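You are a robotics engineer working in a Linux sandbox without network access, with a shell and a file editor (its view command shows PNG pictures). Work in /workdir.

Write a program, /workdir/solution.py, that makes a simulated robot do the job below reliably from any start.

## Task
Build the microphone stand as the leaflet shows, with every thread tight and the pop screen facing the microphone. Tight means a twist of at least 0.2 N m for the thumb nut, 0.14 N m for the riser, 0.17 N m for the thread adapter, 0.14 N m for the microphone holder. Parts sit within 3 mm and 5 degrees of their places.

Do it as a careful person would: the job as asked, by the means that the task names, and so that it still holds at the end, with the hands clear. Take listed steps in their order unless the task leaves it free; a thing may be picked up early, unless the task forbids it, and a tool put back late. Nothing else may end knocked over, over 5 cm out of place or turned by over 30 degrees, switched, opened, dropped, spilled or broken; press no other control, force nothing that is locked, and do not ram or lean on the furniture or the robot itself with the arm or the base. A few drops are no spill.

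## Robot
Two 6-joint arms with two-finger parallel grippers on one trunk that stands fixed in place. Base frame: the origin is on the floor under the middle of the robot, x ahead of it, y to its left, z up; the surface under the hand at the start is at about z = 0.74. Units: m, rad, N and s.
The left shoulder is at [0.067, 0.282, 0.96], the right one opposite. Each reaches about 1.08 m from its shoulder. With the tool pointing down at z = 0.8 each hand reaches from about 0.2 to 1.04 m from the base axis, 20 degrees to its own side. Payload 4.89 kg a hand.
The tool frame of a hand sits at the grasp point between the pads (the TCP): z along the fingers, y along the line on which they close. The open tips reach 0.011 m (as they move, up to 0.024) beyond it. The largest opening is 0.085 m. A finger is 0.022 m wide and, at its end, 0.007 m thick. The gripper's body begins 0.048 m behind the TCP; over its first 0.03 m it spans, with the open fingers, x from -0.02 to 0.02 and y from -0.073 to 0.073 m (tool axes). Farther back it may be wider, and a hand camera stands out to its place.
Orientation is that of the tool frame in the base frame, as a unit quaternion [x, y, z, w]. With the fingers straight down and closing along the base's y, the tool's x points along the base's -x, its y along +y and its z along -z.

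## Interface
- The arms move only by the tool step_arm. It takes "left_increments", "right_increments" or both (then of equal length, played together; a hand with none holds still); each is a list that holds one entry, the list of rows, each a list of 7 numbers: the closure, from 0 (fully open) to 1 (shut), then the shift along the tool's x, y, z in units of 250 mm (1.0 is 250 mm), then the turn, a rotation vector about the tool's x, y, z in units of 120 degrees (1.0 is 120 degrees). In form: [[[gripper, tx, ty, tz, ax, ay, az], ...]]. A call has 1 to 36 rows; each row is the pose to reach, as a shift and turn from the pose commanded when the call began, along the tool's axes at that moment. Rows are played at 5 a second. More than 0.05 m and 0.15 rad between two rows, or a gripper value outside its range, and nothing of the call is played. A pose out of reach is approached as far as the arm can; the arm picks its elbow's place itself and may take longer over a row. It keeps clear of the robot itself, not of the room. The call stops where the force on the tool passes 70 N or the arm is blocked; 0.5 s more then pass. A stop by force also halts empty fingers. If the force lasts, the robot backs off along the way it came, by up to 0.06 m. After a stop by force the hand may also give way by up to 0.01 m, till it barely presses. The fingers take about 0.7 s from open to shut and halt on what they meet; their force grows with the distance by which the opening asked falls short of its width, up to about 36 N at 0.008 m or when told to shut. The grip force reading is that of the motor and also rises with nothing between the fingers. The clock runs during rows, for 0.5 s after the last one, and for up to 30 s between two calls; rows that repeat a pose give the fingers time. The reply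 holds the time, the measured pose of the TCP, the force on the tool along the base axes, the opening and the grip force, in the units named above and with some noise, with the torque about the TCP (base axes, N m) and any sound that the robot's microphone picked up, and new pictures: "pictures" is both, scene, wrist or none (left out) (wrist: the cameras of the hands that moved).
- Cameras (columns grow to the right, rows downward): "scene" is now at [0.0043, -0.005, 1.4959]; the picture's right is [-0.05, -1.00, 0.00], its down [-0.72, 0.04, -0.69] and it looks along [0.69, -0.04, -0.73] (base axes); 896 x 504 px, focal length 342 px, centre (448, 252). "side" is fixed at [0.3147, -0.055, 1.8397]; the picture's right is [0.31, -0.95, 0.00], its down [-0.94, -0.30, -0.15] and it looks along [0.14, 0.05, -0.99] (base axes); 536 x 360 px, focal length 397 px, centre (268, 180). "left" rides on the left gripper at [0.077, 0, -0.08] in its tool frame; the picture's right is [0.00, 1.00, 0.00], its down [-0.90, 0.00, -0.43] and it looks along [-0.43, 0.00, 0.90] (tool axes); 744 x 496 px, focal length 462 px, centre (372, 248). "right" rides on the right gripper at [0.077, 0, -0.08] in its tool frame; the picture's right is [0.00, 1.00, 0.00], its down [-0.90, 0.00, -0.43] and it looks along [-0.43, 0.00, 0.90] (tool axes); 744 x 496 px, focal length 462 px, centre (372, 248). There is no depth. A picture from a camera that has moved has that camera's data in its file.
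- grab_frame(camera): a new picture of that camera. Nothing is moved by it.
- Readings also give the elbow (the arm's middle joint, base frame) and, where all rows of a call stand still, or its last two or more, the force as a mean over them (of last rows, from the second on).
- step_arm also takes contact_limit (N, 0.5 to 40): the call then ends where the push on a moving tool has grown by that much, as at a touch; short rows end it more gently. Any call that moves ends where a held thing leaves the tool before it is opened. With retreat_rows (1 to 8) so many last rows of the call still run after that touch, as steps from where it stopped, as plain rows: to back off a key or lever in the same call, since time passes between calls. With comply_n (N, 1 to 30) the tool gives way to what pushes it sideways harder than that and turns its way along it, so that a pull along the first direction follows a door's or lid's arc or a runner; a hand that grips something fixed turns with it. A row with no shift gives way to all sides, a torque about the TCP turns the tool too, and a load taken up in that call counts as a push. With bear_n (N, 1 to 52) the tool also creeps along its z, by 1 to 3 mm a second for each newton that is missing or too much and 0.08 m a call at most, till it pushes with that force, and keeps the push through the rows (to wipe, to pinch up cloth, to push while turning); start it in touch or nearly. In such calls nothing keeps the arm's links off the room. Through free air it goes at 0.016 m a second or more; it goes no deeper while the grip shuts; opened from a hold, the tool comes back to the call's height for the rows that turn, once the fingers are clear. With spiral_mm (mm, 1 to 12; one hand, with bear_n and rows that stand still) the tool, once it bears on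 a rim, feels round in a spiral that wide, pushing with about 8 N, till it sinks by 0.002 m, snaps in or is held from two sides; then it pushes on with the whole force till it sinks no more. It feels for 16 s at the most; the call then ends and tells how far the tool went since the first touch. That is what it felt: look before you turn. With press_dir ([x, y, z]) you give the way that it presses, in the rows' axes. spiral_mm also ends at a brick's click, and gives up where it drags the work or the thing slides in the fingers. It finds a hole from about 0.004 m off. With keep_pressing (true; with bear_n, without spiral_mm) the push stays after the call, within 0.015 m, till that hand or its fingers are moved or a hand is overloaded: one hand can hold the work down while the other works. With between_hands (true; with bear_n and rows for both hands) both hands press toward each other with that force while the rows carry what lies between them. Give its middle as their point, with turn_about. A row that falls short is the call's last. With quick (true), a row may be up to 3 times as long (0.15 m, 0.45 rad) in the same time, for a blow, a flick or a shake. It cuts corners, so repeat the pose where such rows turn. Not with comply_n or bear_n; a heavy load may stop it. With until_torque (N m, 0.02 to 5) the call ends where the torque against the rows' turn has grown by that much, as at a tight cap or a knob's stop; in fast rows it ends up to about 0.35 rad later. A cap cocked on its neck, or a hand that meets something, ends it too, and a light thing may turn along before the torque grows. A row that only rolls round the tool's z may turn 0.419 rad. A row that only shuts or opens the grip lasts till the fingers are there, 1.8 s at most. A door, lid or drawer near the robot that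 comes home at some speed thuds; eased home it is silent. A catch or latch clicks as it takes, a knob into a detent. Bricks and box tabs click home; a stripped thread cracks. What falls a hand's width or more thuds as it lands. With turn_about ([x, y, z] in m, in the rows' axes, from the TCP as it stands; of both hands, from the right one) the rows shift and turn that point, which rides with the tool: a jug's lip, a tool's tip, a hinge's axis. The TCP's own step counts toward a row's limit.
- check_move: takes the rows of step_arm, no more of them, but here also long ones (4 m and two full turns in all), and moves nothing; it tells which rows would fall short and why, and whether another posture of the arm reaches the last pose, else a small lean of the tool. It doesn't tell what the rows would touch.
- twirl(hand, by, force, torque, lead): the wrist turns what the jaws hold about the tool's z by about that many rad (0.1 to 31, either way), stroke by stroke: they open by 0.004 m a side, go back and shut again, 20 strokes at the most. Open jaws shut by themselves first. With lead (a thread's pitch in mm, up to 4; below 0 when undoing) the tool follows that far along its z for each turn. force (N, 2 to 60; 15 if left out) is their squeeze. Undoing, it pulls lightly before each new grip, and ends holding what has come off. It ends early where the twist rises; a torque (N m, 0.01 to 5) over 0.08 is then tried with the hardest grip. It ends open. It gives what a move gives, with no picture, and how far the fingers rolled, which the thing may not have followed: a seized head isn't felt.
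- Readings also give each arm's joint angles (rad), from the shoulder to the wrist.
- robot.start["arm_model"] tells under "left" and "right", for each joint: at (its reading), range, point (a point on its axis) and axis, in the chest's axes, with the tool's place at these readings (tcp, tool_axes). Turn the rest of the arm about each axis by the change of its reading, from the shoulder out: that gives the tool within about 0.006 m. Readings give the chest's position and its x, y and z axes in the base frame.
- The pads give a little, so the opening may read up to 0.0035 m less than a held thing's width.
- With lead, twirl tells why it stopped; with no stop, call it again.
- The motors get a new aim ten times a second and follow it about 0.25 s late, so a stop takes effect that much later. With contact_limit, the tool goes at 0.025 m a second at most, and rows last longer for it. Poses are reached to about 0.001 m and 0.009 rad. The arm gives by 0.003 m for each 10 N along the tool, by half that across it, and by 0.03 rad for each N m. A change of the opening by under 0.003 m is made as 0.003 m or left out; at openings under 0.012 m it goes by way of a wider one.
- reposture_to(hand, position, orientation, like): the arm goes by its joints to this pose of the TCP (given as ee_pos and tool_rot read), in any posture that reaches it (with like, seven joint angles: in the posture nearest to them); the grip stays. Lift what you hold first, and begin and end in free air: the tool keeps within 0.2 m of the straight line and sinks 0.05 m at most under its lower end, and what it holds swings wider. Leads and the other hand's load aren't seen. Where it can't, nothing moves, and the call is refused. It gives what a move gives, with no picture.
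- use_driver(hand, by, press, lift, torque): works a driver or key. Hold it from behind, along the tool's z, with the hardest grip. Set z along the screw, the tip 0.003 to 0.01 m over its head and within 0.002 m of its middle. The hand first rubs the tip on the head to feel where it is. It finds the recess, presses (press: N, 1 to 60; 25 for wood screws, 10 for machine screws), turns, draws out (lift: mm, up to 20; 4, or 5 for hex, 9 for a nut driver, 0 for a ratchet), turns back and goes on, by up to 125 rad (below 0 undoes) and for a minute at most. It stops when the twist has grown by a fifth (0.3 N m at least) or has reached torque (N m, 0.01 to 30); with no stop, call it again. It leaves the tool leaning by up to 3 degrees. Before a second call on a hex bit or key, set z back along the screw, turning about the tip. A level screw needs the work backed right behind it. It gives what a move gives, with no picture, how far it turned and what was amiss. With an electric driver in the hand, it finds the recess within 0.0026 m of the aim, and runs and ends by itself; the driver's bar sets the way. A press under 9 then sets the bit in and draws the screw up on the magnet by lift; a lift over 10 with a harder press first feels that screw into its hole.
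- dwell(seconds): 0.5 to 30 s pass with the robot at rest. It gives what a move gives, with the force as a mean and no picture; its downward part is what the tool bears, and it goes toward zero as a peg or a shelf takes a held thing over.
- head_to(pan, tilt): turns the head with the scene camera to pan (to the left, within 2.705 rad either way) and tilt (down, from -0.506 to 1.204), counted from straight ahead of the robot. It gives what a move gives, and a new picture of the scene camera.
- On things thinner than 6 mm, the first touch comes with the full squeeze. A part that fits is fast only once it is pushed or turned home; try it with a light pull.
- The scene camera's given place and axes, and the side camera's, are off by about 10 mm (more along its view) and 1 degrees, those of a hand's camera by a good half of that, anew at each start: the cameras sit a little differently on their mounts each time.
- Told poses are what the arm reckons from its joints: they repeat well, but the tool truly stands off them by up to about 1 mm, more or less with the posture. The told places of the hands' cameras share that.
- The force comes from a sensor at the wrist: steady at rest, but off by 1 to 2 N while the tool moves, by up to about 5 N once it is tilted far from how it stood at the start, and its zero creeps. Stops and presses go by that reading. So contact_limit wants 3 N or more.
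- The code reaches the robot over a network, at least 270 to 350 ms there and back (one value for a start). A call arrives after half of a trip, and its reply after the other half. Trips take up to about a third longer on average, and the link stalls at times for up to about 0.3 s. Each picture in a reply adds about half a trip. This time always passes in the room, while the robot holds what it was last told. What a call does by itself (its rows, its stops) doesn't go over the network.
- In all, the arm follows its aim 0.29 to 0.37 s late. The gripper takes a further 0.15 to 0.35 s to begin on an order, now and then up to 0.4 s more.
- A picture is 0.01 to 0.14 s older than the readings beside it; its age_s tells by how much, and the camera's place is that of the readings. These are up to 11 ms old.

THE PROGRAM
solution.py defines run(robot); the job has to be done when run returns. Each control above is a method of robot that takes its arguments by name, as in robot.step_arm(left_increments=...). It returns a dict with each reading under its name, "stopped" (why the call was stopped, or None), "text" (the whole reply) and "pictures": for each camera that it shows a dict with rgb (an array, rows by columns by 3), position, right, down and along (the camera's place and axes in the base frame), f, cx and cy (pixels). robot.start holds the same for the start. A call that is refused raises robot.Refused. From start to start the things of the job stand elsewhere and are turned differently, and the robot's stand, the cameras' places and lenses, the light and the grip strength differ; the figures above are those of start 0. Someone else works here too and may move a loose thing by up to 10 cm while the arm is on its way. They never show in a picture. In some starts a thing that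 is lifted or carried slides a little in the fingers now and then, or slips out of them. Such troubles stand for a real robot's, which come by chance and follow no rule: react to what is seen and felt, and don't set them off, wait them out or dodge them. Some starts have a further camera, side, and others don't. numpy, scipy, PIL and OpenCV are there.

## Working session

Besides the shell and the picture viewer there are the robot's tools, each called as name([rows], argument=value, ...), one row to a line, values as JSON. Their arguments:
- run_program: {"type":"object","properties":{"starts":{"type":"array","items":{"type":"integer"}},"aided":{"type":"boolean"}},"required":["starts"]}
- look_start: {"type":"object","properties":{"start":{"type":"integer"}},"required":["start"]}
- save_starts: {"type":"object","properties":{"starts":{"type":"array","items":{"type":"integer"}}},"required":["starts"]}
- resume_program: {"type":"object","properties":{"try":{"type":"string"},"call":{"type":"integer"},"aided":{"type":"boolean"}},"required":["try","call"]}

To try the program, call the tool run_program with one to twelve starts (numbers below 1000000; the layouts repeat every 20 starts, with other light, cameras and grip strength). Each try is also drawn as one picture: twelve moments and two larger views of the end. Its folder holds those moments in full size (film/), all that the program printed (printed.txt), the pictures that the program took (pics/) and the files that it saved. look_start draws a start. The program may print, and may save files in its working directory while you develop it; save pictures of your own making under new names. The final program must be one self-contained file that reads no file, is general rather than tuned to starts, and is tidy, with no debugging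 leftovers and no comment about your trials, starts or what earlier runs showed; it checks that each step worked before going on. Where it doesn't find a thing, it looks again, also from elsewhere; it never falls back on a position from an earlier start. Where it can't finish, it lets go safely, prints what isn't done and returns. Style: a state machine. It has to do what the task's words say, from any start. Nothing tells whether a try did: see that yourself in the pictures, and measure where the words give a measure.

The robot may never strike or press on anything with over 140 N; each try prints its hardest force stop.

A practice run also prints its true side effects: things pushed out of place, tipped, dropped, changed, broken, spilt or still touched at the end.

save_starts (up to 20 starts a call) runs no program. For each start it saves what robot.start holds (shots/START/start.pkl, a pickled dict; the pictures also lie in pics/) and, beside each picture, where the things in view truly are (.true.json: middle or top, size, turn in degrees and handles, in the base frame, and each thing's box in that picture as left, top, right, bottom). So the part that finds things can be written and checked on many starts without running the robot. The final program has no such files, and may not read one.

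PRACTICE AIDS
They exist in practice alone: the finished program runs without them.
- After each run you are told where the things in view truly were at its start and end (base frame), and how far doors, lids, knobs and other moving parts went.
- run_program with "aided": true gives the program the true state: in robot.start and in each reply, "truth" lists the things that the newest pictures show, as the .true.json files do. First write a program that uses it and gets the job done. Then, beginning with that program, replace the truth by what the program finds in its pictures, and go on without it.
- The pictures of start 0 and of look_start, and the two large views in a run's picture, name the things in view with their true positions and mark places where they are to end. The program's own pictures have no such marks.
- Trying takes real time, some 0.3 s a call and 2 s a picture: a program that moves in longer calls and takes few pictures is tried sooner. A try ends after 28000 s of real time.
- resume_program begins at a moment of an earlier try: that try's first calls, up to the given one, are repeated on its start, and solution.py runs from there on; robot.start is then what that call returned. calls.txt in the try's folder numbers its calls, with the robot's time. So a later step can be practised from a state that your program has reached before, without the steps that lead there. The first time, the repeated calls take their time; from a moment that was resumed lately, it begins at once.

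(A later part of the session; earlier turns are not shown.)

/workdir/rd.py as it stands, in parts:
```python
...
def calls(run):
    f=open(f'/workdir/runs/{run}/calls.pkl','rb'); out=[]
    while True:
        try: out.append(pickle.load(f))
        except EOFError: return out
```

```bash
cd /workdir && cat new/f_plans.py; cat exp4.py; cat exp3.py; cat dev_rec.py mk.sh lib.py data.py t_det.py rd.py both.sh
```

```text
# ------------------------------------------------------------------------------------------------
# The scene, and the planning of grips and ways in it
# ------------------------------------------------------------------------------------------------

POP_IN_TRAY = Pose([0.085, 0.03, TRAY_HEIGHT], turn(-UP * np.pi / 2))


@dataclass
class Scene:
    """What is known to be on the bench."""

    bench: Bench
    base: Thing
    fixtures: dict
    loose: list = field(default_factory=list)
    done: int = 0  # how many of the steps are done

    def seated(self, step):
        return Thing(step.kind, self.base.pose @ Pose(step.seat * MM))

    @property
    def stand(self):
        return [self.base] + [self.seated(step) for step in STEPS[:self.done]]

    @property
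    def things(self):
        return self.stand + list(self.fixtures.values()) + self.loose

    @property
    def needed(self):
        return Counter(step.kind for step in STEPS[self.done:])

    @property
    def missing(self):
        return self.needed - Counter(thing.kind for thing in self.loose)

    def floor(self, points):
        """The height of the bench, a tray or the base under each point."""
        height = BASE_HEIGHT * (norm(points[..., :2] - self.base.pose.p[:2]) < 76 * MM)
        for tray in (self.fixtures[kind] for kind in TRAYS):
            local = np.abs(tray.pose.to_local(points)[..., :2])
            height = np.maximum(height, TRAY_HEIGHT * (local < tray.shape.solids[0].loops[0].max(0)).all(-1))
        return self.bench.height + height

    def take_in(self, views, centre):
        """Brings the scene up to date with views of the region around the centre."""
        for kind in TRAYS:
            tray = self.fixtures[kind]
            if norm(tray.pose.p - centre) < 0.12:
                self.fixtures[kind] = find_tray(views, kind, tray.pose.p, (0.12, 0.12)) or tray
        unseen, confirmed, things = [], [], self.things
        for thing in self.loose:
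            match, expected = agreement(views, thing, things)
            if expected < 25:
                unseen.append(thing)
            elif match > 0.75 * thing.match:
                confirmed.append(thing)
        self.loose = confirmed + unseen
        if self.missing["pop screen"]:
            pop = Thing("pop screen", self.fixtures["collar tray"].pose @ POP_IN_TRAY, standing=True)
            fit_pose(views, pop, spans=(10, 6, 4, 3, 3, 2), slack=(0.002, 0.002, 0.0003, 0.01, 0.01, 0.05))
            pop.match, expected = agreement(views, pop)
            if pop.match > 0.35 and expected > 60:
                confirmed.append(pop)
                self.loose.append(pop)
        kinds = [kind for kind in self.needed if kind != "pop screen" or self.missing[kind]]
        found = find_parts(views, kinds, self.bench, self.things, centre, (0.25, 0.25))
        ranked = sorted(confirmed + found, key=lambda thing: -thing.match) + unseen
        self.loose = [thing for kind, count in self.needed.items()
                      for thing in [each for each in ranked if each.kind == kind][:count]]


class Space:
    """The room that the scene, the wall beside the bench and the other arm leave to an arm."""

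    PLENTY = 12 * MM
    MARGINS = np.array([1.5] * 4 + [2.5] * 4 + [4, 4, 6, 6]) * MM  # for each of the hand's boxes
    LINK_MARGIN = 12 * MM

    def __init__(self, scene, arm, other_arm, without=()):
        self.scene, self.linkage = scene, arm.linkage
        points = np.concatenate([thing.skin for thing in scene.things if thing not in without])
        flush = [scene.floor(points + way * 4 * MM) > points[:, 2] - MM for way in (EX, -EX, EY, -EY)]
        self.things = points[~np.all(flush, 0)]
        self.points = np.concatenate([self.things, other_arm])
        self.high = self.points[self.points[:, 2] > scene.bench.height + 0.04]
        self.movable = [thing for thing in scene.loose if thing not in without and thing.kind != "pop screen"]
        self.wall = scene.bench.high[1] - 8 * MM

    def room(self, tool, gap, load=None):
        """By how much the arm clears everything beyond its margins, at most PLENTY; negative where it doesn't."""
        links = self.linkage.links(tool)
        if links is None:
            return -np.inf
        boxes, margins = gripper_boxes(gap), self.MARGINS
        if load is not None:
            boxes, margins = np.concatenate([boxes, [[load.skin.min(0), load.skin.max(0)]]]), np.r_[margins, 0]
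        corners = tool.to_world(box_corners(boxes))
        above = (corners[..., 2] - self.scene.floor(corners)).min(1)
        ends = np.array([[min(a[2], b[2]) - radius, max(a[1], b[1]) + radius] for a, b, radius in links])
        if ((above < margins - MM).any() or ends[:, 0].min() < self.scene.bench.height + 0.035
                or max(corners[..., 1].max(), ends[:, 1].max()) > self.wall):
            return -np.inf
        local = tool.to_local(self.points)
        near = ((local > boxes.min((0, 1)) - 2 * self.PLENTY) & (local < boxes.max((0, 1)) + 2 * self.PLENTY)).all(1)
        hand = (box_distances(boxes, local[near]) - margins).min()
        high = self.high[self.high[:, 2] > ends[:, 0].min() - self.LINK_MARGIN - self.PLENTY]
        arm = min(segment_distance(a, b, high) - radius for a, b, radius in links) - self.LINK_MARGIN
        return min(hand, arm, self.PLENTY)

    def least_room(self, poses, gap, load=None):
        least = self.PLENTY
        for pose in poses:
            least = min(least, self.room(pose, gap, load))
            if least < -MM:
                break
        return least

    def shaft(self, tool, gap):
        """The room for going straight up from a pose that the wrist must be able to roll to."""
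        if abs(self.linkage.roll(tool)) > ROLL_LIMIT:
            return -np.inf
        return self.least_room((tool.shifted(UP * rise * MM) for rise in (0, 8, 20, 40, 70, 110, 160)), gap)

    def route(self, start, goal, gap, load=None):
        """Waypoints up, across and down, as low as is safe even if a loose part nearby has been moved."""
        line = np.linspace(start.p, goal.p, 12)[:, :2]
        tops = [thing.skin[:, 2].max() for thing in self.movable if norm(line - thing.middle[:2]).min() < 0.2]
        body = np.concatenate([box_corners(gripper_boxes(gap)).reshape(-1, 3)] + ([load.skin] if load else []))
        hang = max(-(body @ pose.R[2]).min() for pose in (start, goal))
        best, best_room = None, 0.0
        for height in np.arange(max(tops + [self.scene.bench.height + 0.04]) + 0.015 + hang, 1.3, 0.025):
            up, over = [Pose([*pose.p[:2], max(height, pose.p[2])], pose.R) for pose in (start, goal)]
            shift, rotation = self.linkage.distance(up, over)
            shares = np.linspace(0, 1, 3 + int(shift / 0.02 + rotation / 0.15))
            room = self.least_room(self.linkage.between(up, over, shares), gap, load)
            if room > best_room + MM:
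                best, best_room = [up, over, goal], room
            if best_room > self.PLENTY - 2 * MM:
                break
        if best is None:
            raise Trouble("there is no clear way for the arm")
        return best


@dataclass
class Grip:
    """A way to take a part, and where to set it down if it isn't mounted from this grip."""

    thing: Thing
    hold: Pose  # the part in the tool frame
    opening: float
    cost: float
    place: Pose = None

    @property
    def tool(self):
        return self.thing.pose @ self.hold.inverse()

    @property
    def standoff(self):
        """How far back along the fingers their tips are well clear of the part."""
        return tip_reach(self.opening) - self.hold.to_world(self.thing.shape.skin)[:, 2].min() + 0.02


def crowding(room):
    """The cost of working with this little room."""
    return np.inf if room < -0.7 * MM else 1.5 * (1 - min(room, 5 * MM) / (5 * MM)) ** 2


def hold_of(part, azimuth, lean, height, depth):
    """A part in the tool frame, the finger tips reaching depth beyond the point of its axis at this height."""
    axes = turn(UP * azimuth) @ TOOL_DOWN @ turn(EY * lean)
    return Pose(UP * height * MM + axes[:, 2] * (depth * MM - tip_reach(part.width * MM)), axes).inverse()


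def holds_from_above(kind):
    part = PARTS[kind]
    azimuths = (0, np.pi) if kind == "pop screen" else np.arange(0, 360, 10) * DEG
    return [(hold_of(part, azimuth, 0, tip, 0), 0.4 * rank)
            for rank, tip in enumerate(part.tips) for azimuth in azimuths]


def leaning_holds(thing):
    """Holds across a part's axis at all leans, with the fingers closing about level; long contact costs least."""
    part = PARTS[thing.kind]
    low, high = part.band
    line = np.outer(np.arange(low, high, 0.5) * MM, UP)
    across = heading(np.cross(thing.pose.R[2], UP)) - np.pi / 2
    azimuths = np.arange(0, 360, 20) if thing.pose.tilt < 20 * DEG else np.add.outer((0, 180), (0, -12, 12)).ravel()
    found = []
    for lean, height, depth in product(np.r_[-170:181:10], np.linspace(low, high, 5)[1:], (11, 8, 5.5, 3.5)):
        x, _, z = (hold_of(part, 0, lean * DEG, height, depth).to_world(line) / MM).T
        back = tip_reach(part.width * MM) / MM - z
        contact = 0.5 * ((np.abs(x) < 10) & (back > 0.8) & (back < 36) & (back > np.abs(x) - 7.5)).sum()
        if contact >= min(4.5, 0.8 * (high - low)):
            found += [(hold_of(part, across + azimuth * DEG, lean * DEG, height, depth), 1.2 - 0.08 * min(contact, 15))
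                      for azimuth in azimuths]
    return found


def lean_of(pose):
    return angle_between(pose.z, -UP)


def pick_room(space, grip):
    tool, width = grip.tool, PARTS[grip.thing.kind].width * MM
    if box_distances(gripper_boxes(grip.opening), grip.hold.to_world(grip.thing.shape.skin)).min() < MM:
        return -np.inf
    room = space.shaft(tool, width)
    if room > -MM:
        approach = [tool.shifted(-tool.z * back) for back in np.linspace(0, grip.standoff, 5)]
        room = min(room, space.least_room(approach, grip.opening), space.shaft(approach[-1], grip.opening))
    return room


def cheapest_grip(space, thing, holds, finish):
    """The best of these holds that is clear at the part and for which finish finds a cost and a place."""
    width = PARTS[thing.kind].width * MM
    plays = ((9, 0), (6, 0.5)) if thing.standing and thing.kind != "pop screen" else ((14, 0), (9, 0.4))
    grips = [Grip(thing, hold, width + play * MM, cost + extra) for hold, cost in holds for play, extra in plays]
    grips = [grip for grip in grips if lean_of(grip.tool) < 62 * DEG]
    for grip in grips:
        grip.cost += 0.5 * lean_of(grip.tool) ** 2 + 0.03 * abs(space.linkage.roll(grip.tool)) + 2 * abs(grip.tool.R[2, 1])
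    best = None
    for grip in sorted(grips, key=lambda each: each.cost):
        if best and grip.cost > best.cost - 0.05:
            break
        grip.cost += crowding(pick_room(space, grip))
        if grip.cost < (best.cost if best else np.inf):
            extra, grip.place = finish(grip.hold)
            grip.cost += extra
            best = grip if grip.cost < (best.cost if best else np.inf) else best
    return best


def plan_mount(space, step, hold, roll=0.0):
    """The cost and the pose at which a part so held is best put on its seat."""
    part, seat = PARTS[step.kind], space.scene.seated(step).pose
    gap, outward = (part.width + 9) * MM, unit(seat.p - space.scene.base.pose.p) * [1, 1, 0]
    goals = [seat @ Pose(R=turn(UP * 2 * np.pi * k / part.symmetry)) for k in range(part.symmetry)]
    tools = [goal @ hold.inverse() for goal in goals]
    if part.torque and space.least_room(tools, gap) < -0.7 * MM:
        return np.inf, None
    rolls = np.array([space.linkage.roll(tool) for tool in tools])
    costs = 0.05 * np.abs(rolls - roll) + [0.3 * (norm(outward) - tool.R[:, 0] @ outward) for tool in tools]
    costs[(rolls > ROLL_LIMIT - FIRST_TURN) & bool(part.torque)] = np.inf
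    best = np.inf, None
    for k in np.argsort(costs):
        if costs[k] < best[0]:
            best = min(best, (costs[k] + 0.3 * crowding(space.shaft(tools[k], gap)), goals[k]), key=lambda each: each[0])
    return best


def free_spots(space, thing):
    """Level places, well away from everything, where a part may be set down; the nearest come first."""
    scene = space.scene
    spots = grid(thing.middle, 0.45, 0.45, 0.02).reshape(-1, 3)
    spots = spots[scene.bench.holds(spots, 0.06) & (norm((spots - scene.base.pose.p)[:, :2]) > 0.15)]
    spots[:, 2] = scene.floor(spots)
    clearance = KDTree(space.things[:, :2]).query(spots[:, :2])[0] - thing.shape.reach
    found = []
    for k in np.argsort(norm(spots - thing.middle) - 2 * np.minimum(clearance, 0.06)):
        if len(found) < 10 and clearance[k] > 0.025 and all(norm(spots[k] - spot) > 0.05 for spot in found):
            if space.shaft(Pose(spots[k] + UP * 0.03, TOOL_DOWN), 0.04) > 5 * MM:
                found.append(spots[k])
    return found


def plan_place(space, kind, hold, spots):
    """The cost and the pose at which a part so held is best set down: upright, or else on its side."""
    gap, closing = min(PARTS[kind].width * MM + 14 * MM, FULL_OPENING), hold.R[1]
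    for rotation, cost in ((np.eye(3), 0), (turn(closing * np.pi / 2), 4), (turn(-closing * np.pi / 2), 4)):
        resting = Pose(-UP * (SHAPES[kind].skin @ rotation[2]).min(), rotation)
        tool = resting @ hold.inverse()
        corners = [tool.to_world(box_corners(gripper_boxes(each)))[..., 2].min(1) for each in (gap, gap - 14 * MM)]
        if lean_of(tool) > 62 * DEG or (np.min(corners, 0) < space.MARGINS - MM).any():
            continue
        for spot in spots:
            goals = [Pose(spot, turn(UP * yaw)) @ resting for yaw in np.arange(0, 360, 15) * DEG]
            for goal in sorted(goals, key=lambda goal: abs(space.linkage.roll(goal @ hold.inverse()))):
                tool = goal @ hold.inverse()
                if space.shaft(tool, gap) > 4 * MM and space.shaft(tool.shifted(-tool.z * 0.05), gap) > 4 * MM:
                    return cost + 0.5 * lean_of(tool) ** 2, goal
    return np.inf, None


def plan_direct(space, thing, step):
    """A grip from which the part can be mounted at once, or None."""
    part = PARTS[thing.kind]
    if not thing.standing and (part.torque or thing.pose.tilt > 15 * DEG):
        return None
    return cheapest_grip(space, thing, holds_from_above(thing.kind),
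                         lambda hold: (plan_mount(space, step, hold)[0], None))


def plan_shift(space, thing):
    """A grip with which the part can be set down at a free place, or None."""
    spots = free_spots(space, thing)
    holds = holds_from_above(thing.kind) + (leaning_holds(thing) if thing.shape.round else [])
    return cheapest_grip(space, thing, holds, lambda hold: plan_place(space, thing.kind, hold, spots))
def run(robot):
    robot.start['arm_model']=_pk.load(open('/workdir/shots/0/start.pkl','rb'))['arm_model']
    robot=Rec(robot)
    arms={h:Arm(robot,h) for h in('left','right')}; L,R=arms['left'],arms['right']
    for h,(p,R_,z) in _pk.load(open('/workdir/m0.pkl','rb')).items(): arms[h].mount.offset=Pose(p,R_); arms[h].mount.zoom=z
    base=Thing('base',Pose([.56274,-.03543,.7404],turn(UP*-9.6*DEG)))
    def T(p,yaw,gap): return Pose(np.array(p)+UP*tip_reach(gap),turn(UP*yaw*DEG)@TOOL_DOWN)
    def pick(a,kind,p,yaw,w,tip,R=np.eye(3),sq=8,safe=1.03,op=9):
        t=Thing(kind,Pose(p,R)); g=T(t.pose.p+UP*tip*MM,yaw,w*MM); a.opening=(w+op)*MM
        a.travel(Pose([*a.aim.p[:2],max(safe,a.aim.p[2])],a.aim.R),Pose([*g.p[:2],safe],g.R),g.shifted(UP*(t.shape.height-tip*MM+.02)),picture=True)
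        v=a.view(); fit_pose([v],t,slack=(.003,.003,1e-4,1e-3,1e-3,.05)); say(kind,'hover fit',(t.pose.p-p)*1e3,agreement([v],t),'bias',v.bias*1e3)
        g=T(t.pose.p+UP*tip*MM,yaw,w*MM)
        hit=a.feel(g.shifted(v.bias)); gap=a.grip((w-sq)*MM); say('  grip',hit,gap,a.reading('grip_force'),(a.pose.p-v.bias-g.p)*1e3)
        rel=a.pose.shifted(-v.bias).inverse()@t.pose
        a.travel(a.aim.shifted(UP*.03),pace=.01); say('  lifted',a.gap,a.reading('force')); a.travel(Pose([*g.p[:2],max(safe,a.aim.p[2]+.01)],g.R))
        return t,rel
    def hover(a,t,rel,goal,yaw,up,safe=1.03):
        g=Pose(goal+UP*up*MM,turn(UP*yaw*DEG)@TOOL_DOWN); g=g.shifted(-g.R@rel.p)
        a.travel(Pose([*a.aim.p[:2],max(safe,g.p[2]+.02)],a.aim.R),Pose([*g.p[:2],max(safe,g.p[2]+.02)],g.R),g,picture=True)
        v=a.view(); t.pose=v.tool@rel; b=Thing('base',base.pose)
        fit_pose([v],b,[t],slack=(.001,.001,.001,1e-4,1e-4,.01)); fit_pose([v],t,axes=v.tool.R,slack=(.002,.001,.0003,.01,.05,.05))
        r=v.tool.inverse()@t.pose
        say('  base moved',(b.pose.p-base.pose.p)*1e3,round(heading(b.pose.R[:,0])/DEG,2),agreement([v],b,[t]),'in hand',r.p*1e3,(r.p-rel.p)*1e3,'tilt',r.z,agreement([v],t),'gap',a.gap)
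        goal=b.pose.to_world(base.pose.to_local(goal)); base.pose=b.pose
        end=a.pose.shifted(goal-t.pose.p); a.feel(Pose([*end.p[:2],a.aim.p[2]],a.aim.R)); return end
    def down(a,end,limit,extra_=0):
        hit=a.feel(Pose(end.p-UP*extra_*MM,a.aim.R),limit); say('  down',hit,(a.pose.p-end.p)*1e3,a.reading('force'),extra(a.reply)); return hit
    def leave(a,w): a.grip((w+9)*MM); a.travel(a.aim.shifted(UP*.06),pace=.015,picture=True)
    def stroke(a,w,lead,sweep,end):
        n=int(np.ceil(1.2*sweep/.41)); s=np.arange(1,n+1)/n; s=s-.2*np.sin(2*np.pi*s)/(2*np.pi)
        c=1-(w-8)/85.2; o=1-(w+8)/85.2; dz=lead*MM*sweep/2/np.pi
        rows=[[c,0,0,0,0,0,0]]+[[c,0,0,dz*k/.25,0,0,sweep*k/(120*DEG)] for k in s]+[[c,0,0,dz/.25,0,0,sweep/(120*DEG)],[o,0,0,dz/.25,0,0,sweep/(120*DEG)]]+[[o,0,0,dz/.25,0,0,sweep*(1-k)/(120*DEG)] for k in s]
        t0=a.reply['t']; r=a.call('step_arm',pictures='none',until_torque=.12,**{a.name+'_increments':[[[float(x) for x in r] for r in rows]]})
        a.aim=a.pose if r['stopped'] else a.aim.shifted(a.aim.z*dz); a.opening=a.gap
        say('  stroke',len(rows),r['t']-t0,(a.pose.p-end.p)*1e3,a.linkage.roll(a.pose),a.gap,a.reading('force'),a.reading('moment'),extra(r)); return r['stopped']
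    def tw(a,end,lead,torque):
        for k in range(4):
            r=a.call('twirl',hand=a.name,by=20,lead=lead,torque=torque); a.aim=a.pose; a.opening=a.gap
            say('  twirl',r['t'],(a.pose.p-end.p)*1e3,a.linkage.roll(a.pose),a.gap,a.reading('force'),a.reading('moment'),extra(r))
            if r['stopped']: break
    def probe(a,end,deep,step,fmax):
        f0=None
        while a.aim.p[2]>end.p[2]-deep*MM:
            g=a.aim.shifted(-UP*step*MM); st=a.play([g]*4); say('    probe',(a.aim.p[2]-end.p[2])*1e3,(a.pose.p-end.p)*1e3,a.reply.get(a.name+'_mean force'),a.gap,extra(a.reply))
            if st or a.push>fmax: break
    z=.7494; S=lambda i,h: base.pose.to_world((STUDS[i]+UP*h)*MM); C=lambda h: base.pose.to_world(UP*h*MM)
    L.travel(L.aim.shifted(UP*.06),pace=.015)
    t,rel=pick(L,'nut',[.642,.3838,.7405],90,27,4,safe=.93)
    y=lambda a,p,roll: heading(-a.linkage.tool(p,-UP,roll).R[:,0])/DEG
    end=hover(L,t,rel,S(1,54),y(L,S(1,54),-2.5),14,safe=.93); down(L,end,4)
    for k in range(6):
        if stroke(L,27,1.25,5.2,end): break
    tw(L,end,1.25,.3); leave(L,27); L.travel(Pose([*L.aim.p[:2],1.05],L.aim.R),Pose([.36,.28,1.1],TOOL_DOWN))
    t,rel=pick(R,'riser',[.5183,-.209,z],90,22.6,14)
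    end=hover(R,t,rel,C(52),y(R,C(52),-2.5),14); down(R,end,4)
    for k in range(5):
        if stroke(R,22.6,1.25,5.2,end): break
    tw(R,end,1.25,.22); leave(R,22.6)
    t,rel=pick(R,'collar',[.5178,-.279,.7564],0,30,-1.5); end=hover(R,t,rel,C(90),0,20); down(R,end,10); leave(R,30)
    t,rel=pick(R,'adapter',[.6051,-.3878,.7405],90,22.6,5); end=hover(R,t,rel,C(95),y(R,C(52),-2.5),15); down(R,end,4)
    for k in range(4):
        if stroke(R,22.6,1.59,5.2,end): break
    tw(R,end,1.59,.26); leave(R,22.6)
    t,rel=pick(R,'holder',[.5763,-.2204,z],90,32,15); end=hover(R,t,rel,C(113),y(R,C(52),-2.5),14); down(R,end,4)
    for k in range(5):
        if stroke(R,32,.94,5.2,end): break
    tw(R,end,.94,.22); leave(R,32)
    t,rel=pick(R,'microphone',[.5019,-.3799,z],0,34,66); end=hover(R,t,rel,C(126.5),0,30,1.06); down(R,end,4); probe(R,end,10,2,32); leave(R,34)
    t,rel=pick(R,'windscreen',[.7218,-.3337,z],0,50,12,sq=5); end=hover(R,t,rel,C(188),0,44,1.08); down(R,end,4); probe(R,end,10,2,25); leave(R,50)
    t,rel=pick(R,'pop screen',[.6981,-.2504,z],90,6.5,210,turn(UP*-90*DEG),sq=8,safe=1.08,op=16)
    end=hover(R,t,rel,base.pose.to_world((SOCKET+UP*20)*MM),-9.6,22,1.08); down(R,end,4); probe(R,end,6,2,25); leave(R,10)
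def run(robot):
    robot=Rec(robot)
    arms={h:Arm(robot,h) for h in('left','right')}; L,R=arms['left'],arms['right']
    b=np.array([t['centre'] for t in robot.start['truth'] if 'base' in t['name']][0]) if not isinstance(robot.start['truth'],dict) else None
    b[2]=0.74
    def T(x,y,z,yaw): return Pose([x,y,z],turn(UP*yaw*DEG)@TOOL_DOWN)
    R.travel(T(.40,-.30,1.2,0),picture=True)
    L.travel(T(.40,.26,1.2,0),picture=True)
    for a in (L,R):
        s=a.linkage.side
        a.travel(T(b[0]-.03,b[1],1.06,0),picture=True)
        for yaw,z in ((-100*s,.89),(0,.87),(100*s,.89)):
            c=b-level(yaw*DEG)*.01
            a.travel(T(c[0],c[1],z,yaw),picture=True)
        a.travel(Pose([*a.aim.p[:2],1.04],a.aim.R))
        c=b+[.02,.255*s,0]
        for yaw in ((140,70,-20) if s>0 else (-140,-70,20)):
            p=c-level(yaw*DEG)*.09
            a.travel(T(p[0],p[1],1.04,yaw),picture=True)
        a.travel(T(.36,.28*s if s>0 else -.42,1.1,0))

import pickle as _pk, time as _time
class Rec:
    """records every call and reply"""
    def __init__(s,robot):
        s._r=robot; s.start=robot.start; s.Refused=robot.Refused; s.n=0; s.f=open('calls.pkl','wb'); _pk.dump(('start',{},robot.start),s.f); s.tf=open('times.txt','w'); s.t=robot.start['t']; s.w=_time.time()
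    def __getattr__(s,name):
        if name.startswith('__'): raise AttributeError(name)
        def f(**k):
            t0=_time.time(); r=getattr(s._r,name)(**k); t1=_time.time(); s.n+=1; s.last=r; _pk.dump((name,k,r),s.f); s.f.flush()
            print(s.n,name,'sim %.1f'%(r['t']-s.t),'real %.1f'%(t1-t0),'think %.1f'%(t0-s.w),'pics',len(r.get('pictures') or {}),_time.strftime('%H:%M:%S'),file=s.tf,flush=True); s.t=r['t']; s.w=t1
            return r
        return f
LOG=open('log.txt','w')
def say(*a): print(*[round(float(x),3) if isinstance(x,(float,np.floating)) else x for x in a],file=LOG,flush=True)
np.set_printoptions(precision=2,suppress=True,linewidth=170,legacy='1.25')
def extra(r): return ' | '.join(l for l in r['text'].split('\n') if not l.startswith(('t:','left_','right_','chest','head','left joints','right joints','hardest','stops so')))
#!/bin/bash
cd /workdir; cat src/*.py dev_rec.py "$@" > solution.py; python3 -m py_compile solution.py; date
import glob,pickle,sys,json,time
from sheet import sheet,gam
exec(compile(''.join(open(f).read() for f in sorted(glob.glob('/workdir/src/*.py'))),'build.py','exec'))
open('/workdir/build.py','w').write(''.join(open(f).read() for f in sorted(glob.glob('/workdir/src/*.py'))))
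np.set_printoptions(precision=2,suppress=True,linewidth=170)
def overlay(view,things,around=None,half=80,zoom=4,others=None,col=(0,255,0)):
    c=view.project(things[0].middle if around is None else around)
    M=np.array([[zoom,0,(half-c[0])*zoom],[0,zoom,(half-c[1])*zoom]],float)
    im=cv2.warpAffine(gam(view.rgb),M,(int(2*half*zoom),int(2*half*zoom)),flags=cv2.INTER_CUBIC)
    for t in things:
        l=outline(view,t,things if others is None else others)
        for p in (l.pixels-c+half)*zoom: cv2.circle(im,(int(round(p[0])),int(round(p[1]))),1,col,-1)
    return np.ascontiguousarray(im[::-1,::-1])
from lib import *
from rd import calls
from truth import truth
def dataset(s):
    C=calls(f'{"007" if s<10 else "008"}_start{s}'); M={'left':Camera(),'right':Camera()}; V={'left':[],'right':[]}
    for n,k,r in C[1:]:
        for h,p in (r.get('pictures') or {}).items():
            a=Arm.__new__(Arm); a.name=h; a.reply=r; a.camera=M[h]; V[h].append(a.view())
    return C[0][2],V
from data import *
import lib
def load(s):
    st,V=dataset(s); cams,things,lim=pickle.load(open(f'cal/{s}.pkl','rb'))
    for h,(p,R,z,w) in zip(V,cams):
        c=V[h][0].camera; c.offset=Pose(p,R); c.zoom=z; c.wood=w; c.calibrated=True
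        for v in V[h]: v.mask_hand()
    T=[Thing(k,Pose(p,R)) for k,p,R in things]
    return st,V,T,Bench(T[0].pose.p[2],*lim)
def draw(v,things):
    im=gam(v.rgb).copy()
    for t in things:
        for p in outline(v,t,things).pixels: im[int(round(p[1])),int(round(p[0]))]=(0,255,0)
    return im
if __name__=='__main__':
  args=sys.argv[1:]
  if args[0]=='d': lib.DEBUG=True; args=args[1:]
  for s in map(int,args):
    st,V,T,bench=load(s); base,lt,rt,leaf=T; t0=time.time(); out=[]
    pop=Thing('pop screen',rt.pose@Pose([.085,.03,.009],turn(-UP*np.pi/2))); p0=pop.pose
    fit_pose(V['right'][5:8],pop,spans=(10,6,4,3,3,2),slack=(.003,.003,.001,.03,.03,.1)); ag=agreement(V['right'][5:8],pop)[0]
    kinds=[k for k in PARTS if k!='pop screen']; ims=[]
    for h,tr in (('left',lt),('right',rt)):
        f=find_parts(V[h][5:8],kinds,bench,[base,leaf,pop,lt,rt],tr.pose.p,(.22,.22)); out+=f
        ims+=[draw(v,f+[pop,leaf]) for v in V[h][5:7]]
    sheet(ims,f'v/det{s}.png')
    from collections import Counter
    want=Counter({k:1 for k in kinds}); want.update(bush=5,washer=2,nut=2); got=Counter(t.kind for t in out)
    print(s,f'{time.time()-t0:.0f}s pop {ag:.2f} {pop.pose.tilt/DEG:.1f}','MISSING',dict(want-got),'EXTRA',dict(got-want),' '.join(f'{t.kind[:3]}:{"S"*t.standing}{t.pose.tilt/DEG:.0f}/{(t.skin[:,2].min()-bench.height)*1e3:.0f}/{t.match*100:.0f}' for t in out))
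    pickle.dump([(t.kind,t.pose.p,t.pose.R,t.match,t.standing) for t in out+[pop]],open(f'cal/parts{s}.pkl','wb'))
import pickle,sys
def calls(run):
    f=open(f'/workdir/runs/{run}/calls.pkl','rb'); out=[]
    while True:
        try: out.append(pickle.load(f))
        except EOFError: return out
#!/bin/bash
export OMP_NUM_THREADS=1 OPENBLAS_NUM_THREADS=1
python3 "$@" 0 1 2 3 4 5 6 7 8 9 > a.txt 2>&1 & python3 "$@" 10 11 12 13 14 15 16 17 18 19 > b.txt 2>&1; wait; cat a.txt b.txt
```

View /workdir/v/det11.png

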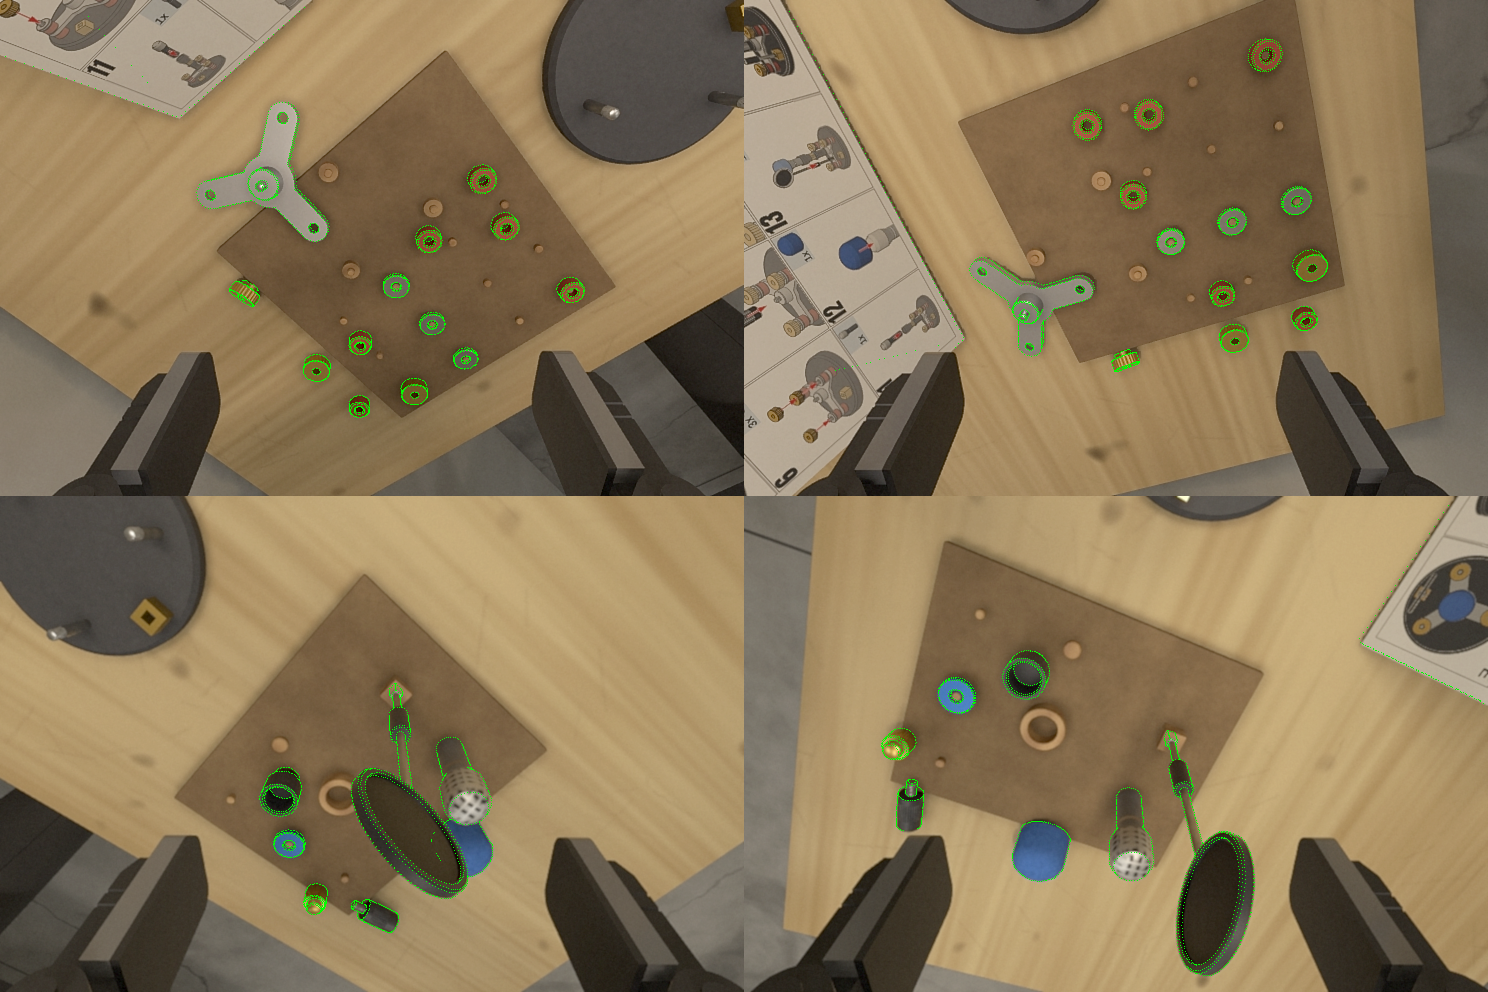

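```bash
cd /workdir && ls runs v | head -120; cat sheet.py truth.py; cat runs/*start0/log.txt | tail -90
```

```text
runs:
002_start0
003_start0
004_start0
005_start0
006_start0
007_start0
007_start1
007_start2
007_start3
007_start4
007_start5
007_start6
007_start7
007_start8
007_start9
008_start10
008_start11
008_start12
008_start13
008_start14
008_start15
008_start16
008_start17
008_start18
008_start19
009_start0
010_start0

v:
a.png
b.png
det0.png
det1.png
det10.png
det11.png
det12.png
det13.png
det14.png
det15.png
det16.png
det17.png
det18.png
det19.png
det2.png
det3.png
det4.png
det5.png
det6.png
det7.png
det8.png
det9.png
m0.png
m1.png
m2.png
m3.png
import pickle,sys,cv2,numpy as np
def sheet(ims,out,cols=2,scale=1.0):
    ims=list(ims)
    H=max(i.shape[0] for i in ims); W=max(i.shape[1] for i in ims)
    ims=[np.pad(i,((0,H-i.shape[0]),(0,W-i.shape[1]),(0,0))) for i in ims]
    while len(ims)%cols: ims.append(ims[0]*0)
    m=np.vstack([np.hstack(ims[j:j+cols]) for j in range(0,len(ims),cols)])
    if scale!=1: m=cv2.resize(m,None,fx=scale,fy=scale,interpolation=cv2.INTER_AREA if scale<1 else cv2.INTER_CUBIC)
    cv2.imwrite(out,m[...,::-1])
def gam(im,g=0.7): return (255*(im/255.)**g).astype('u1')
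import json,glob,numpy as np
def truth(s):
    best=None
    for f in glob.glob(f'/workdir/shots/{s%20}/pics/*.true.json'):
        t=json.load(open(f))['things']
        if best is None or len(t)>len(best): best=t
    return best
nut hover fit [-0.19 -0.01  0.  ] (0.8555135617684352, 69.7926964380913) bias [-0.11  0.45 -0.35]
  grip False 0.027 31.2 [-1.7   0.06  0.08]
  lifted 0.027 [-0.3, -0.4, -1.4]
  base moved [-0.26 -0.1   0.04] -9.66 (0.7988323929423158, 197.72642053743866) in hand [-0.14 -0.04 28.06] [-0.17  1.54  0.  ] tilt [ 0.03 -0.   -1.  ] (0.8302549443580538, 50.20042255237744) gap 0.027
  down True [0.05 0.34 6.91] [-0.7, 0.3, 0.1] stopped in row 5 (left hand): the force on the tool changed by as much as was asked; the commanded pose now lies on the row's line, as far along as the tool got
nut hover fit [-0.19  0.4   0.  ] (0.8428054832588545, 69.79536607368408) bias [-0.3  -0.02 -0.42]
  grip False 0.027 31.4 [-2.21 -0.08  0.45]
  lifted 0.027 [-0.1, -0.6, -1.4]
  base moved [-0.56 -0.    0.05] -9.64 (0.7991239535740727, 196.45587178284887) in hand [-0.16 -0.34 28.41] [-0.08  1.87 -0.  ] tilt [ 0.01 -0.   -1.  ] (0.69633245651592, 49.16431903252909) gap 0.027
  down True [0.37 0.04 7.56] [-0.4, 0.9, 0.7] stopped in row 5 (left hand): the force on the tool changed by as much as was asked; the commanded pose now lies on the row's line, as far along as the tool got
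  stroke 35 8.3 [0.47 0.24 6.76] -2.509 0.035 [-0.3, 0.4, -0.8] [-0.06, -0.06, 0.01] 
  stroke 35 8.5 [-0.13  0.24  6.06] -2.507 0.035 [-0.8, -0.3, -0.2] [0.04, -0.13, 0.02] 
  stroke 35 8.6 [-0.33  0.14  4.46] -2.507 0.035 [-0.6, 0.0, 0.3] [0.01, -0.09, 0.02] 
  stroke 35 9.0 [-0.23  0.44  3.66] -2.507 0.035 [-0.1, -0.5, -0.7] [0.06, -0.02, 0.01] 
  stroke 35 8.9 [0.17 0.14 2.56] -2.506 0.035 [0.2, -0.5, -0.7] [0.06, 0.03, 0.01] 
  stroke 35 8.8 [-0.33  0.34  1.76] -2.506 0.035 [-0.5, -0.2, -0.2] [0.04, -0.09, 0.01] 
  twirl 558.3 [0.17 0.14 0.66] 0.205 0.04 [-0.3, -0.7, -0.5] [0.11, -0.07, 0.02] fingers rolled: 6.772 | strokes: 4 | stopped: the twist at the wrist rose to the torque asked for
riser hover fit [-0.01  0.52 -0.  ] (0.7576767195026209, 113.3836728352001) bias [ 0.86 -0.05 -0.55]
  grip False 0.022 24.9 [-0.26 -0.06  0.33]
  lifted 0.022 [-0.2, 0.0, -0.5]
  base moved [0.6  0.23 0.07] -9.61 (0.792282266288824, 271.36984273265017) in hand [-0.13 -0.2  38.61] [-0.07  0.06  0.05] tilt [-0.  0. -1.] (0.6059137042689291, 77.56071196274597) gap 0.022
  down True [-0.19  0.59  4.85] [-0.6, 0.3, 1.0] stopped in row 6 (right hand): the force on the tool changed by as much as was asked; the commanded pose now lies on the row's line, as far along as the tool got
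  stroke 35 8.7 [-0.39  0.59  3.95] -2.498 0.031 [0.2, 0.3, -0.2] [-0.04, 0.02, -0.01] 
  stroke 35 9.8 [0.11 0.39 2.65] -2.503 0.03 [0.3, -0.2, 0.0] [0.04, 0.05, -0.01] 
  stroke 35 8.7 [-0.09  0.49  1.65] -2.505 0.03 [0.0, 0.3, 0.0] [-0.05, 0.0, -0.02] 
  stroke 35 9.8 [-0.49  0.19  0.75] -2.503 0.03 [0.2, 0.7, 0.0] [-0.1, 0.04, -0.01] 
  stroke 35 4.2 [-0.49  0.79  0.35] 1.638 0.022 [-0.4, 1.2, 0.0] [-0.04, 0.03, -0.09] stopped in row 15 (right hand): the torque grew by the amount asked; the commanded pose is now the measured one
  twirl 651.0 [-0.49  0.89  0.35] 1.926 0.032 [0.1, 0.3, -0.2] [-0.04, 0.0, 0.0] fingers rolled: 0.14 | strokes: 2 | stopped: the twist at the wrist rose to the torque asked for
collar hover fit [-0.12 -0.03 -0.01] (0.8127765145094784, 79.72265480920993) bias [ 0.66  0.26 -0.54]
  grip False 0.03 28.0 [-0.04  0.26 -0.5 ]
  lifted 0.03 [-0.2, 0.2, -0.7]
  base moved [-0.21 -0.34 -0.49] -9.54 (0.8349158945203788, 297.86040283584407) in hand [ 0.35 -0.07 21.79] [0.35 0.32 0.05] tilt [ 0.    0.01 -1.  ] (0.9719943042132457, 63.425449030740324) gap 0.03
  down False [-0.01 -0.19  0.26] [-0.1, 0.3, 0.2] 
adapter hover fit [-0.02  0.23  0.  ] (0.27926997600468834, 73.01379257099829) bias [ 0.6   0.21 -0.48]
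  grip True 0.022 28.6 [-0.48  0.06  3.95]
  lifted 0.022 [0.3, 0.4, -1.1]
  base moved [0.26 0.2  0.26] -9.59 (0.7847885497404111, 296.62971421915387) in hand [ 1.22 -0.81 33.19] [ 1.02 -0.37  0.01] tilt [-0.01 -0.   -1.  ] (0.24402292422759328, 52.591170671822994) gap 0.022
  down False [1.25 0.63 0.53] [-0.1, 0.2, -0.6] 
  stroke 35 8.4 [ 1.35  0.43 -1.27] -2.499 0.031 [0.0, 0.5, 0.0] [-0.08, 0.0, -0.01] 
  stroke 35 8.7 [ 1.05  0.63 -2.67] -2.497 0.031 [-0.3, 0.1, -0.1] [-0.02, -0.03, -0.01] 
  stroke 35 9.4 [ 1.05  0.33 -3.67] -2.501 0.031 [0.4, 0.4, -0.3] [-0.07, 0.07, 0.0] 
  stroke 35 8.7 [ 0.75  0.53 -5.47] -2.5 0.031 [-0.1, 0.3, -0.3] [-0.04, -0.01, -0.01] 
  twirl 769.5 [ 0.55  0.83 -5.97] 0.196 0.032 [-0.3, 1.0, -0.3] [-0.14, -0.04, 0.0] fingers rolled: 3.316 | strokes: 3 | stopped: the twist at the wrist rose to the torque asked for
holder hover fit [0.06 0.18 0.  ] (0.757846296162723, 136.0381394686451) bias [ 0.73  0.04 -0.57]
  grip False 0.031 28.1 [ 0.91 -0.02  0.7 ]
  lifted 0.031 [-0.2, 0.4, 0.1]
  base moved [ 0.35  0.01 -0.06] -9.58 (0.8064347374926616, 324.4480860451677) in hand [-0.67 -0.1  39.17] [-0.53 -0.9  -0.1 ] tilt [ 0.02  0.   -1.  ] (0.654739512762219, 102.6827341609635) gap 0.031
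  down True [-0.33  0.32  5.05] [-0.6, 1.7, -0.2] stopped in row 7 (right hand): the force on the tool changed by as much as was asked; the commanded pose now lies on the row's line, as far along as the tool got
  stroke 35 8.8 [-0.33  0.42  4.75] -2.506 0.04 [-0.4, 0.4, -0.7] [-0.07, -0.04, -0.02] 
  stroke 35 10.8 [0.27 0.12 4.25] -2.502 0.04 [0.0, 0.3, 0.0] [-0.02, -0.01, -0.01] 
  stroke 35 9.8 [0.37 0.42 3.05] -2.506 0.04 [-0.1, 0.3, -0.4] [-0.05, -0.01, -0.01] 
  stroke 35 9.2 [ 0.47 -0.28  2.15] -2.503 0.04 [-0.4, -0.1, 0.0] [0.01, -0.04, -0.02] 
  stroke 35 4.5 [-1.73  0.72  2.05] 0.504 0.031 [1.1, -0.3, -0.3] [-0.01, 0.04, -0.12] stopped in row 11 (right hand): the torque grew by the amount asked; the commanded pose is now the measured one
  twirl 857.7 [-1.63  0.92  2.15] 0.717 0.047 [-0.1, -0.1, 0.2] [0.0, -0.02, -0.02] fingers rolled: 0.017 | strokes: 2 | stopped: the twist at the wrist rose to the torque asked for
microphone hover fit [ 0.37 -0.18  0.  ] (0.6132856235829427, 91.91917127443543) bias [ 0.4   0.24 -0.3 ]
  grip False 0.034 34.6 [ 0.63 -0.26  0.52]
  lifted 0.034 [0.0, 0.6, -1.4]
  base moved [-0.43  0.03 -0.01] -9.45 (0.7998498077943254, 316.6070901512146) in hand [ 0.91  0.54 89.94] [ 0.1  -0.09  0.05] tilt [-0.   -0.01 -1.  ] (0.7794504504868436, 76.84236738079595) gap 0.034
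  down False [0.23 0.09 0.78] [0.2, 0.5, 1.3] 
    probe -2.0 [0.23 0.09 0.78] [-0.27, 0.24, 5.02] 0.034 
    probe -4.0 [0.33 0.19 0.78] [-0.83, 0.01, 9.25] 0.034 
    probe -6.0 [0.43 0.39 0.78] [-1.53, -0.27, 13.44] 0.034 
    probe -8.0 [0.63 0.59 0.68] [-2.12, -0.65, 17.72] 0.034 
    probe -10.0 [0.33 0.29 0.68] [-0.73, 0.38, 21.4] 0.034 
windscreen hover fit [-0.17  0.02  0.  ] (0.8719004210051983, 86.45476948880366) bias [ 0.56  0.02 -0.24]
  grip False 0.05 17.3 [1.   0.06 0.47]
  lifted 0.05 [-0.1, 0.3, -0.6]
  base moved [ 0.2  -0.01 -0.11] -9.45 (0.760306276507218, 340.3121306484376) in hand [ 0.85 -0.01 33.91] [-0.15 -0.08  0.28] tilt [-0.02 -0.   -1.  ] (0.7256847112248664, 68.02951879437111) gap 0.05
  down True [0.24 0.37 9.3 ] [0.3, 0.2, 0.9] stopped in row 15 (right hand): the force on the tool changed by as much as was asked; the commanded pose now lies on the row's line, as far along as the tool got
    probe 7.304 [0.44 0.47 9.3 ] [0.07, 0.01, 4.16] 0.05 
    probe 5.304 [0.64 0.57 9.3 ] [-0.35, -0.22, 8.41] 0.05 
    probe 3.304 [0.34 0.67 9.1 ] [0.19, -0.87, 12.34] 0.05 
    probe 1.304 [0.54 0.57 7.3 ] [-0.46, 0.12, 13.18] 0.05 
    probe -0.696 [0.54 0.57 5.3 ] [-0.2, 0.3, 12.69] 0.049 
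    probe -2.696 [0.54 0.57 5.2 ] [-0.16, 0.0, 16.4] 0.049 
    probe -4.696 [0.54 0.47 2.  ] [0.12, 0.41, 14.57] 0.049 
    probe -6.696 [0.54 0.57 1.7 ] [-0.15, 0.19, 18.02] 0.049 
    probe -8.696 [0.64 0.57 0.  ] [-0.09, -0.12, 18.94] 0.049 
    probe -10.696 [ 0.64  0.57 -1.8 ] [-0.1, 0.01, 19.09] 0.049 
pop screen hover fit [-0.03 -0.2  -0.  ] (0.8549681208836635, 124.33568809080295) bias [ 0.66  0.14 -0.46]
  grip False 0.006 34.1 [-0.03  0.05  0.41]
  lifted 0.006 [0.5, 0.4, -0.8]
  base moved [-0.25  0.19  0.04] -9.44 (0.7223455533919976, 325.68878087047705) in hand [  1.17  -1.96 234.87] [ 1.45 -0.26  0.01] tilt [-0.    0.01 -1.  ] (0.6649161288690442, 98.98134796151534) gap 0.006
  down True [-0.27  0.24  6.02] [0.2, 0.0, 0.7] stopped in row 9 (right hand): the force on the tool changed by as much as was asked; the commanded pose now lies on the row's line, as far along as the tool got
    probe 4.025 [-0.27  0.24  6.02] [0.12, -0.05, 4.67] 0.006 
    probe 2.025 [-0.07  0.44  6.02] [-0.22, -0.18, 8.8] 0.006 
    probe 0.025 [0.13 0.24 6.02] [-0.52, -0.01, 12.98] 0.006 
    probe -1.975 [-0.07  0.24  6.02] [-0.65, -0.11, 17.19] 0.006 
    probe -3.975 [0.23 0.24 6.02] [-0.39, 0.01, 21.22] 0.006 
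    probe -5.975 [ 0.13 -0.06  6.02] [-0.17, -0.03, 25.67] 0.006 
```

```bash
cd /workdir && cat t_cal.py; cat runs/010_start0/times.txt | head -40; sed -n 1,12p runs/010_start0/printed.txt | cut -c1-300; ls runs/010_start0; python3 - <<'E'
from rd import calls
C=calls('010_start0')
print(C[3][2]['text']); print(C[3][2].keys())
E
```

```text
from data import *
import lib
def setup(s,verbose=True):
    st,V=dataset(s); t0=time.time()
    for h in V: V[h][0].camera.balance(V[h][0].rgb)
    over=[V['left'][0],V['right'][0]]; c=np.array([.62,0,.74])
    base=find_base(over,c,(.3,.3))
    if base is None: print('no base in overview'); base=find_base([V['left'][1]],c,(.3,.3))
    b0=base.pose.p.copy(); T=truth(s); tb=[t for t in T if 'base' in t['name']][0]
    out=[]
    for h in V:
        lib.DEBUG=True; base=calibrate(V[h][1:5],b0); ok=base is not None; cam=V[h][0].camera
        for v in V[h]: v.mask_hand()
        pv=V[h][3]; bl=pv.blind.copy(); pv.blind[:]=0; pa=agreement([pv],Thing('pads',pv.tool))[0]; pv.blind=bl
        out.append(f"{h[0]} {ok} d{(base.pose.p-[*tb['centre'][:2],.74])*1e3} {wrap(heading(base.pose.R[:,0])/DEG-tb['yaw'],360):.1f} ag {agreement(V[h][1:5],base)[0]:.2f} pads {pa:.2f} m{cam.offset.p*1e3} {cam.zoom:.3f}")
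    t1=time.time(); bp=base.pose.p
    high=[v for h in V for v in V[h][:2]]
    trays=[find_tray(over,k,bp+[0,.26*sg,0],(.2,.15)) for k,sg in(('washer tray',1),('collar tray',-1))]
    leaf=find_leaflet(high,bp+[.25,0,0],(.2,.25)); b_=find_bench(over,bp); lim=np.array([b_.low,b_.high])
    if verbose: print(s,(b0-bp)[:2]*1e3,' | '.join(out),'\n   ',[(np.round((t.pose.p-bp)[:2],3).tolist(),round(heading(t.pose.R[:,0])/DEG,1)) if t else None for t in trays+[leaf]],lim.ravel(),f'{t1-t0:.1f} {time.time()-t1:.1f}')
    return V,base,trays,leaf,lim
if __name__=='__main__':
    np.set_printoptions(precision=2,legacy='1.25')
    for s in map(int,sys.argv[1:]):
        V,base,trays,leaf,lim=setup(s)
        pickle.dump(([(V[h][0].camera.offset.p,V[h][0].camera.offset.R,V[h][0].camera.zoom,V[h][0].camera.wood) for h in V],[(t.kind,t.pose.p,t.pose.R) for t in [base,*trays,leaf] if t],lim),open(f'cal/{s}.pkl','wb'))
1 step_arm sim 2.6 real 2.1 think 0.0 pics 0 19:24:47
2 step_arm sim 7.8 real 5.8 think 0.0 pics 1 19:24:53
3 step_arm sim 3.7 real 3.1 think 0.0 pics 0 19:24:56
4 step_arm sim 2.0 real 2.4 think 0.0 pics 0 19:24:59
5 step_arm sim 2.2 real 3.0 think 0.0 pics 0 19:25:01
6 step_arm sim 2.1 real 2.5 think 0.0 pics 0 19:25:04
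7 step_arm sim 5.0 real 6.3 think 0.0 pics 1 19:25:10
8 step_arm sim 1.7 real 1.7 think 0.0 pics 0 19:25:12
9 step_arm sim 2.0 real 4.3 think 0.0 pics 0 19:25:16
10 step_arm sim 8.3 real 18.2 think 0.0 pics 0 19:25:35
11 step_arm sim 8.5 real 18.9 think 0.0 pics 0 19:25:54
12 step_arm sim 8.6 real 20.5 think 0.0 pics 0 19:26:14
13 step_arm sim 9.0 real 21.0 think 0.0 pics 0 19:26:35
14 step_arm sim 8.9 real 20.4 think 0.0 pics 0 19:26:55
15 step_arm sim 8.8 real 20.6 think 0.0 pics 0 19:27:16
16 twirl sim 29.7 real 80.3 think 0.0 pics 0 19:28:36
17 step_arm sim 1.5 real 1.1 think 0.0 pics 0 19:28:37
18 step_arm sim 2.8 real 2.4 think 0.0 pics 1 19:28:40
19 step_arm sim 4.9 real 3.4 think 0.0 pics 0 19:28:43
20 step_arm sim 7.4 real 5.1 think 0.0 pics 1 19:28:48
21 step_arm sim 5.5 real 4.5 think 0.0 pics 0 19:28:53
22 step_arm sim 2.0 real 2.6 think 0.0 pics 0 19:28:55
23 step_arm sim 2.1 real 3.1 think 0.0 pics 0 19:28:58
24 step_arm sim 2.7 real 3.3 think 0.0 pics 0 19:29:02
25 step_arm sim 6.0 real 6.9 think 0.0 pics 1 19:29:09
26 step_arm sim 1.7 real 1.9 think 0.0 pics 0 19:29:11
27 step_arm sim 2.0 real 5.1 think 0.0 pics 0 19:29:16
28 step_arm sim 8.7 real 22.8 think 0.0 pics 0 19:29:39
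29 step_arm sim 9.8 real 21.2 think 0.0 pics 0 19:30:00
30 step_arm sim 8.7 real 18.0 think 0.0 pics 0 19:30:18
31 step_arm sim 9.8 real 20.9 think 0.0 pics 0 19:30:39
32 step_arm sim 4.2 real 12.5 think 0.0 pics 0 19:30:51
33 twirl sim 12.9 real 31.2 think 0.0 pics 0 19:31:22
34 step_arm sim 1.6 real 1.1 think 0.0 pics 0 19:31:23
35 step_arm sim 2.7 real 2.2 think 0.0 pics 1 19:31:26
36 step_arm sim 7.5 real 6.1 think 0.0 pics 1 19:31:32
37 step_arm sim 3.4 real 2.3 think 0.0 pics 0 19:31:34
38 step_arm sim 2.2 real 2.6 think 0.0 pics 0 19:31:37
39 step_arm sim 2.2 real 3.0 think 0.0 pics 0 19:31:40
40 step_arm sim 2.8 real 3.5 think 0.0 pics 0 19:31:43
calls.pkl
calls.txt
film
film.png
log.txt
pics
printed.txt
solution.py
times.txt
t: 461.5
left_ee_pos: [0.6393, 0.3841, 0.7683]
left_tool_rot: [0.708, -0.706, 0.0, 0.0]
left_force: [-0.1, 0.7, 0.1]
left_moment: [-0.09, -0.03, 0.02]
left_finger_gap: 0.036
left_grip_force: 0.1
left_joint angles: [-0.171, 0.559, 0.0, 1.927, 2.485, 1.571, 1.403]
left_elbow: [0.2829, 0.451, 1.3209]
right_ee_pos: [0.4195, -0.4696, 1.0801]
right_tool_rot: [-0.001, 1.0, -0.003, -0.001]
right_force: [-0.4, 0.4, 0.0]
right_moment: [-0.05, -0.05, 0.0]
right_finger_gap: 0.0852
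right_grip_force: 0.2
right_joint angles: [-0.511, -0.368, 0.0, 2.026, 1.66, 1.576, -0.513]
right_elbow: [-0.0701, -0.3389, 1.357]
left joints allow a turn about the tool's z of: [4.363, -1.571]
chest position: [0.0001, -0.0001, 0.96]
chest axes: [[1.0, 0.0, 0.0], [0.0, 1.0, 0.0], [0.0, 0.0, 1.0]]
head pan, tilt: [-0.056, 0.812]
dict_keys(['stopped', 'text', 't', 'left_ee_pos', 'left_tool_rot', 'left_force', 'left_moment', 'left_finger_gap', 'left_grip_force', 'left_joint angles', 'left_elbow', 'right_ee_pos', 'right_tool_rot', 'right_force', 'right_moment', 'right_finger_gap', 'right_grip_force', 'right_joint angles', 'right_elbow', "left joints allow a turn about the tool's z of", 'chest position', 'chest axes', 'head pan, tilt', 'pictures'])
```

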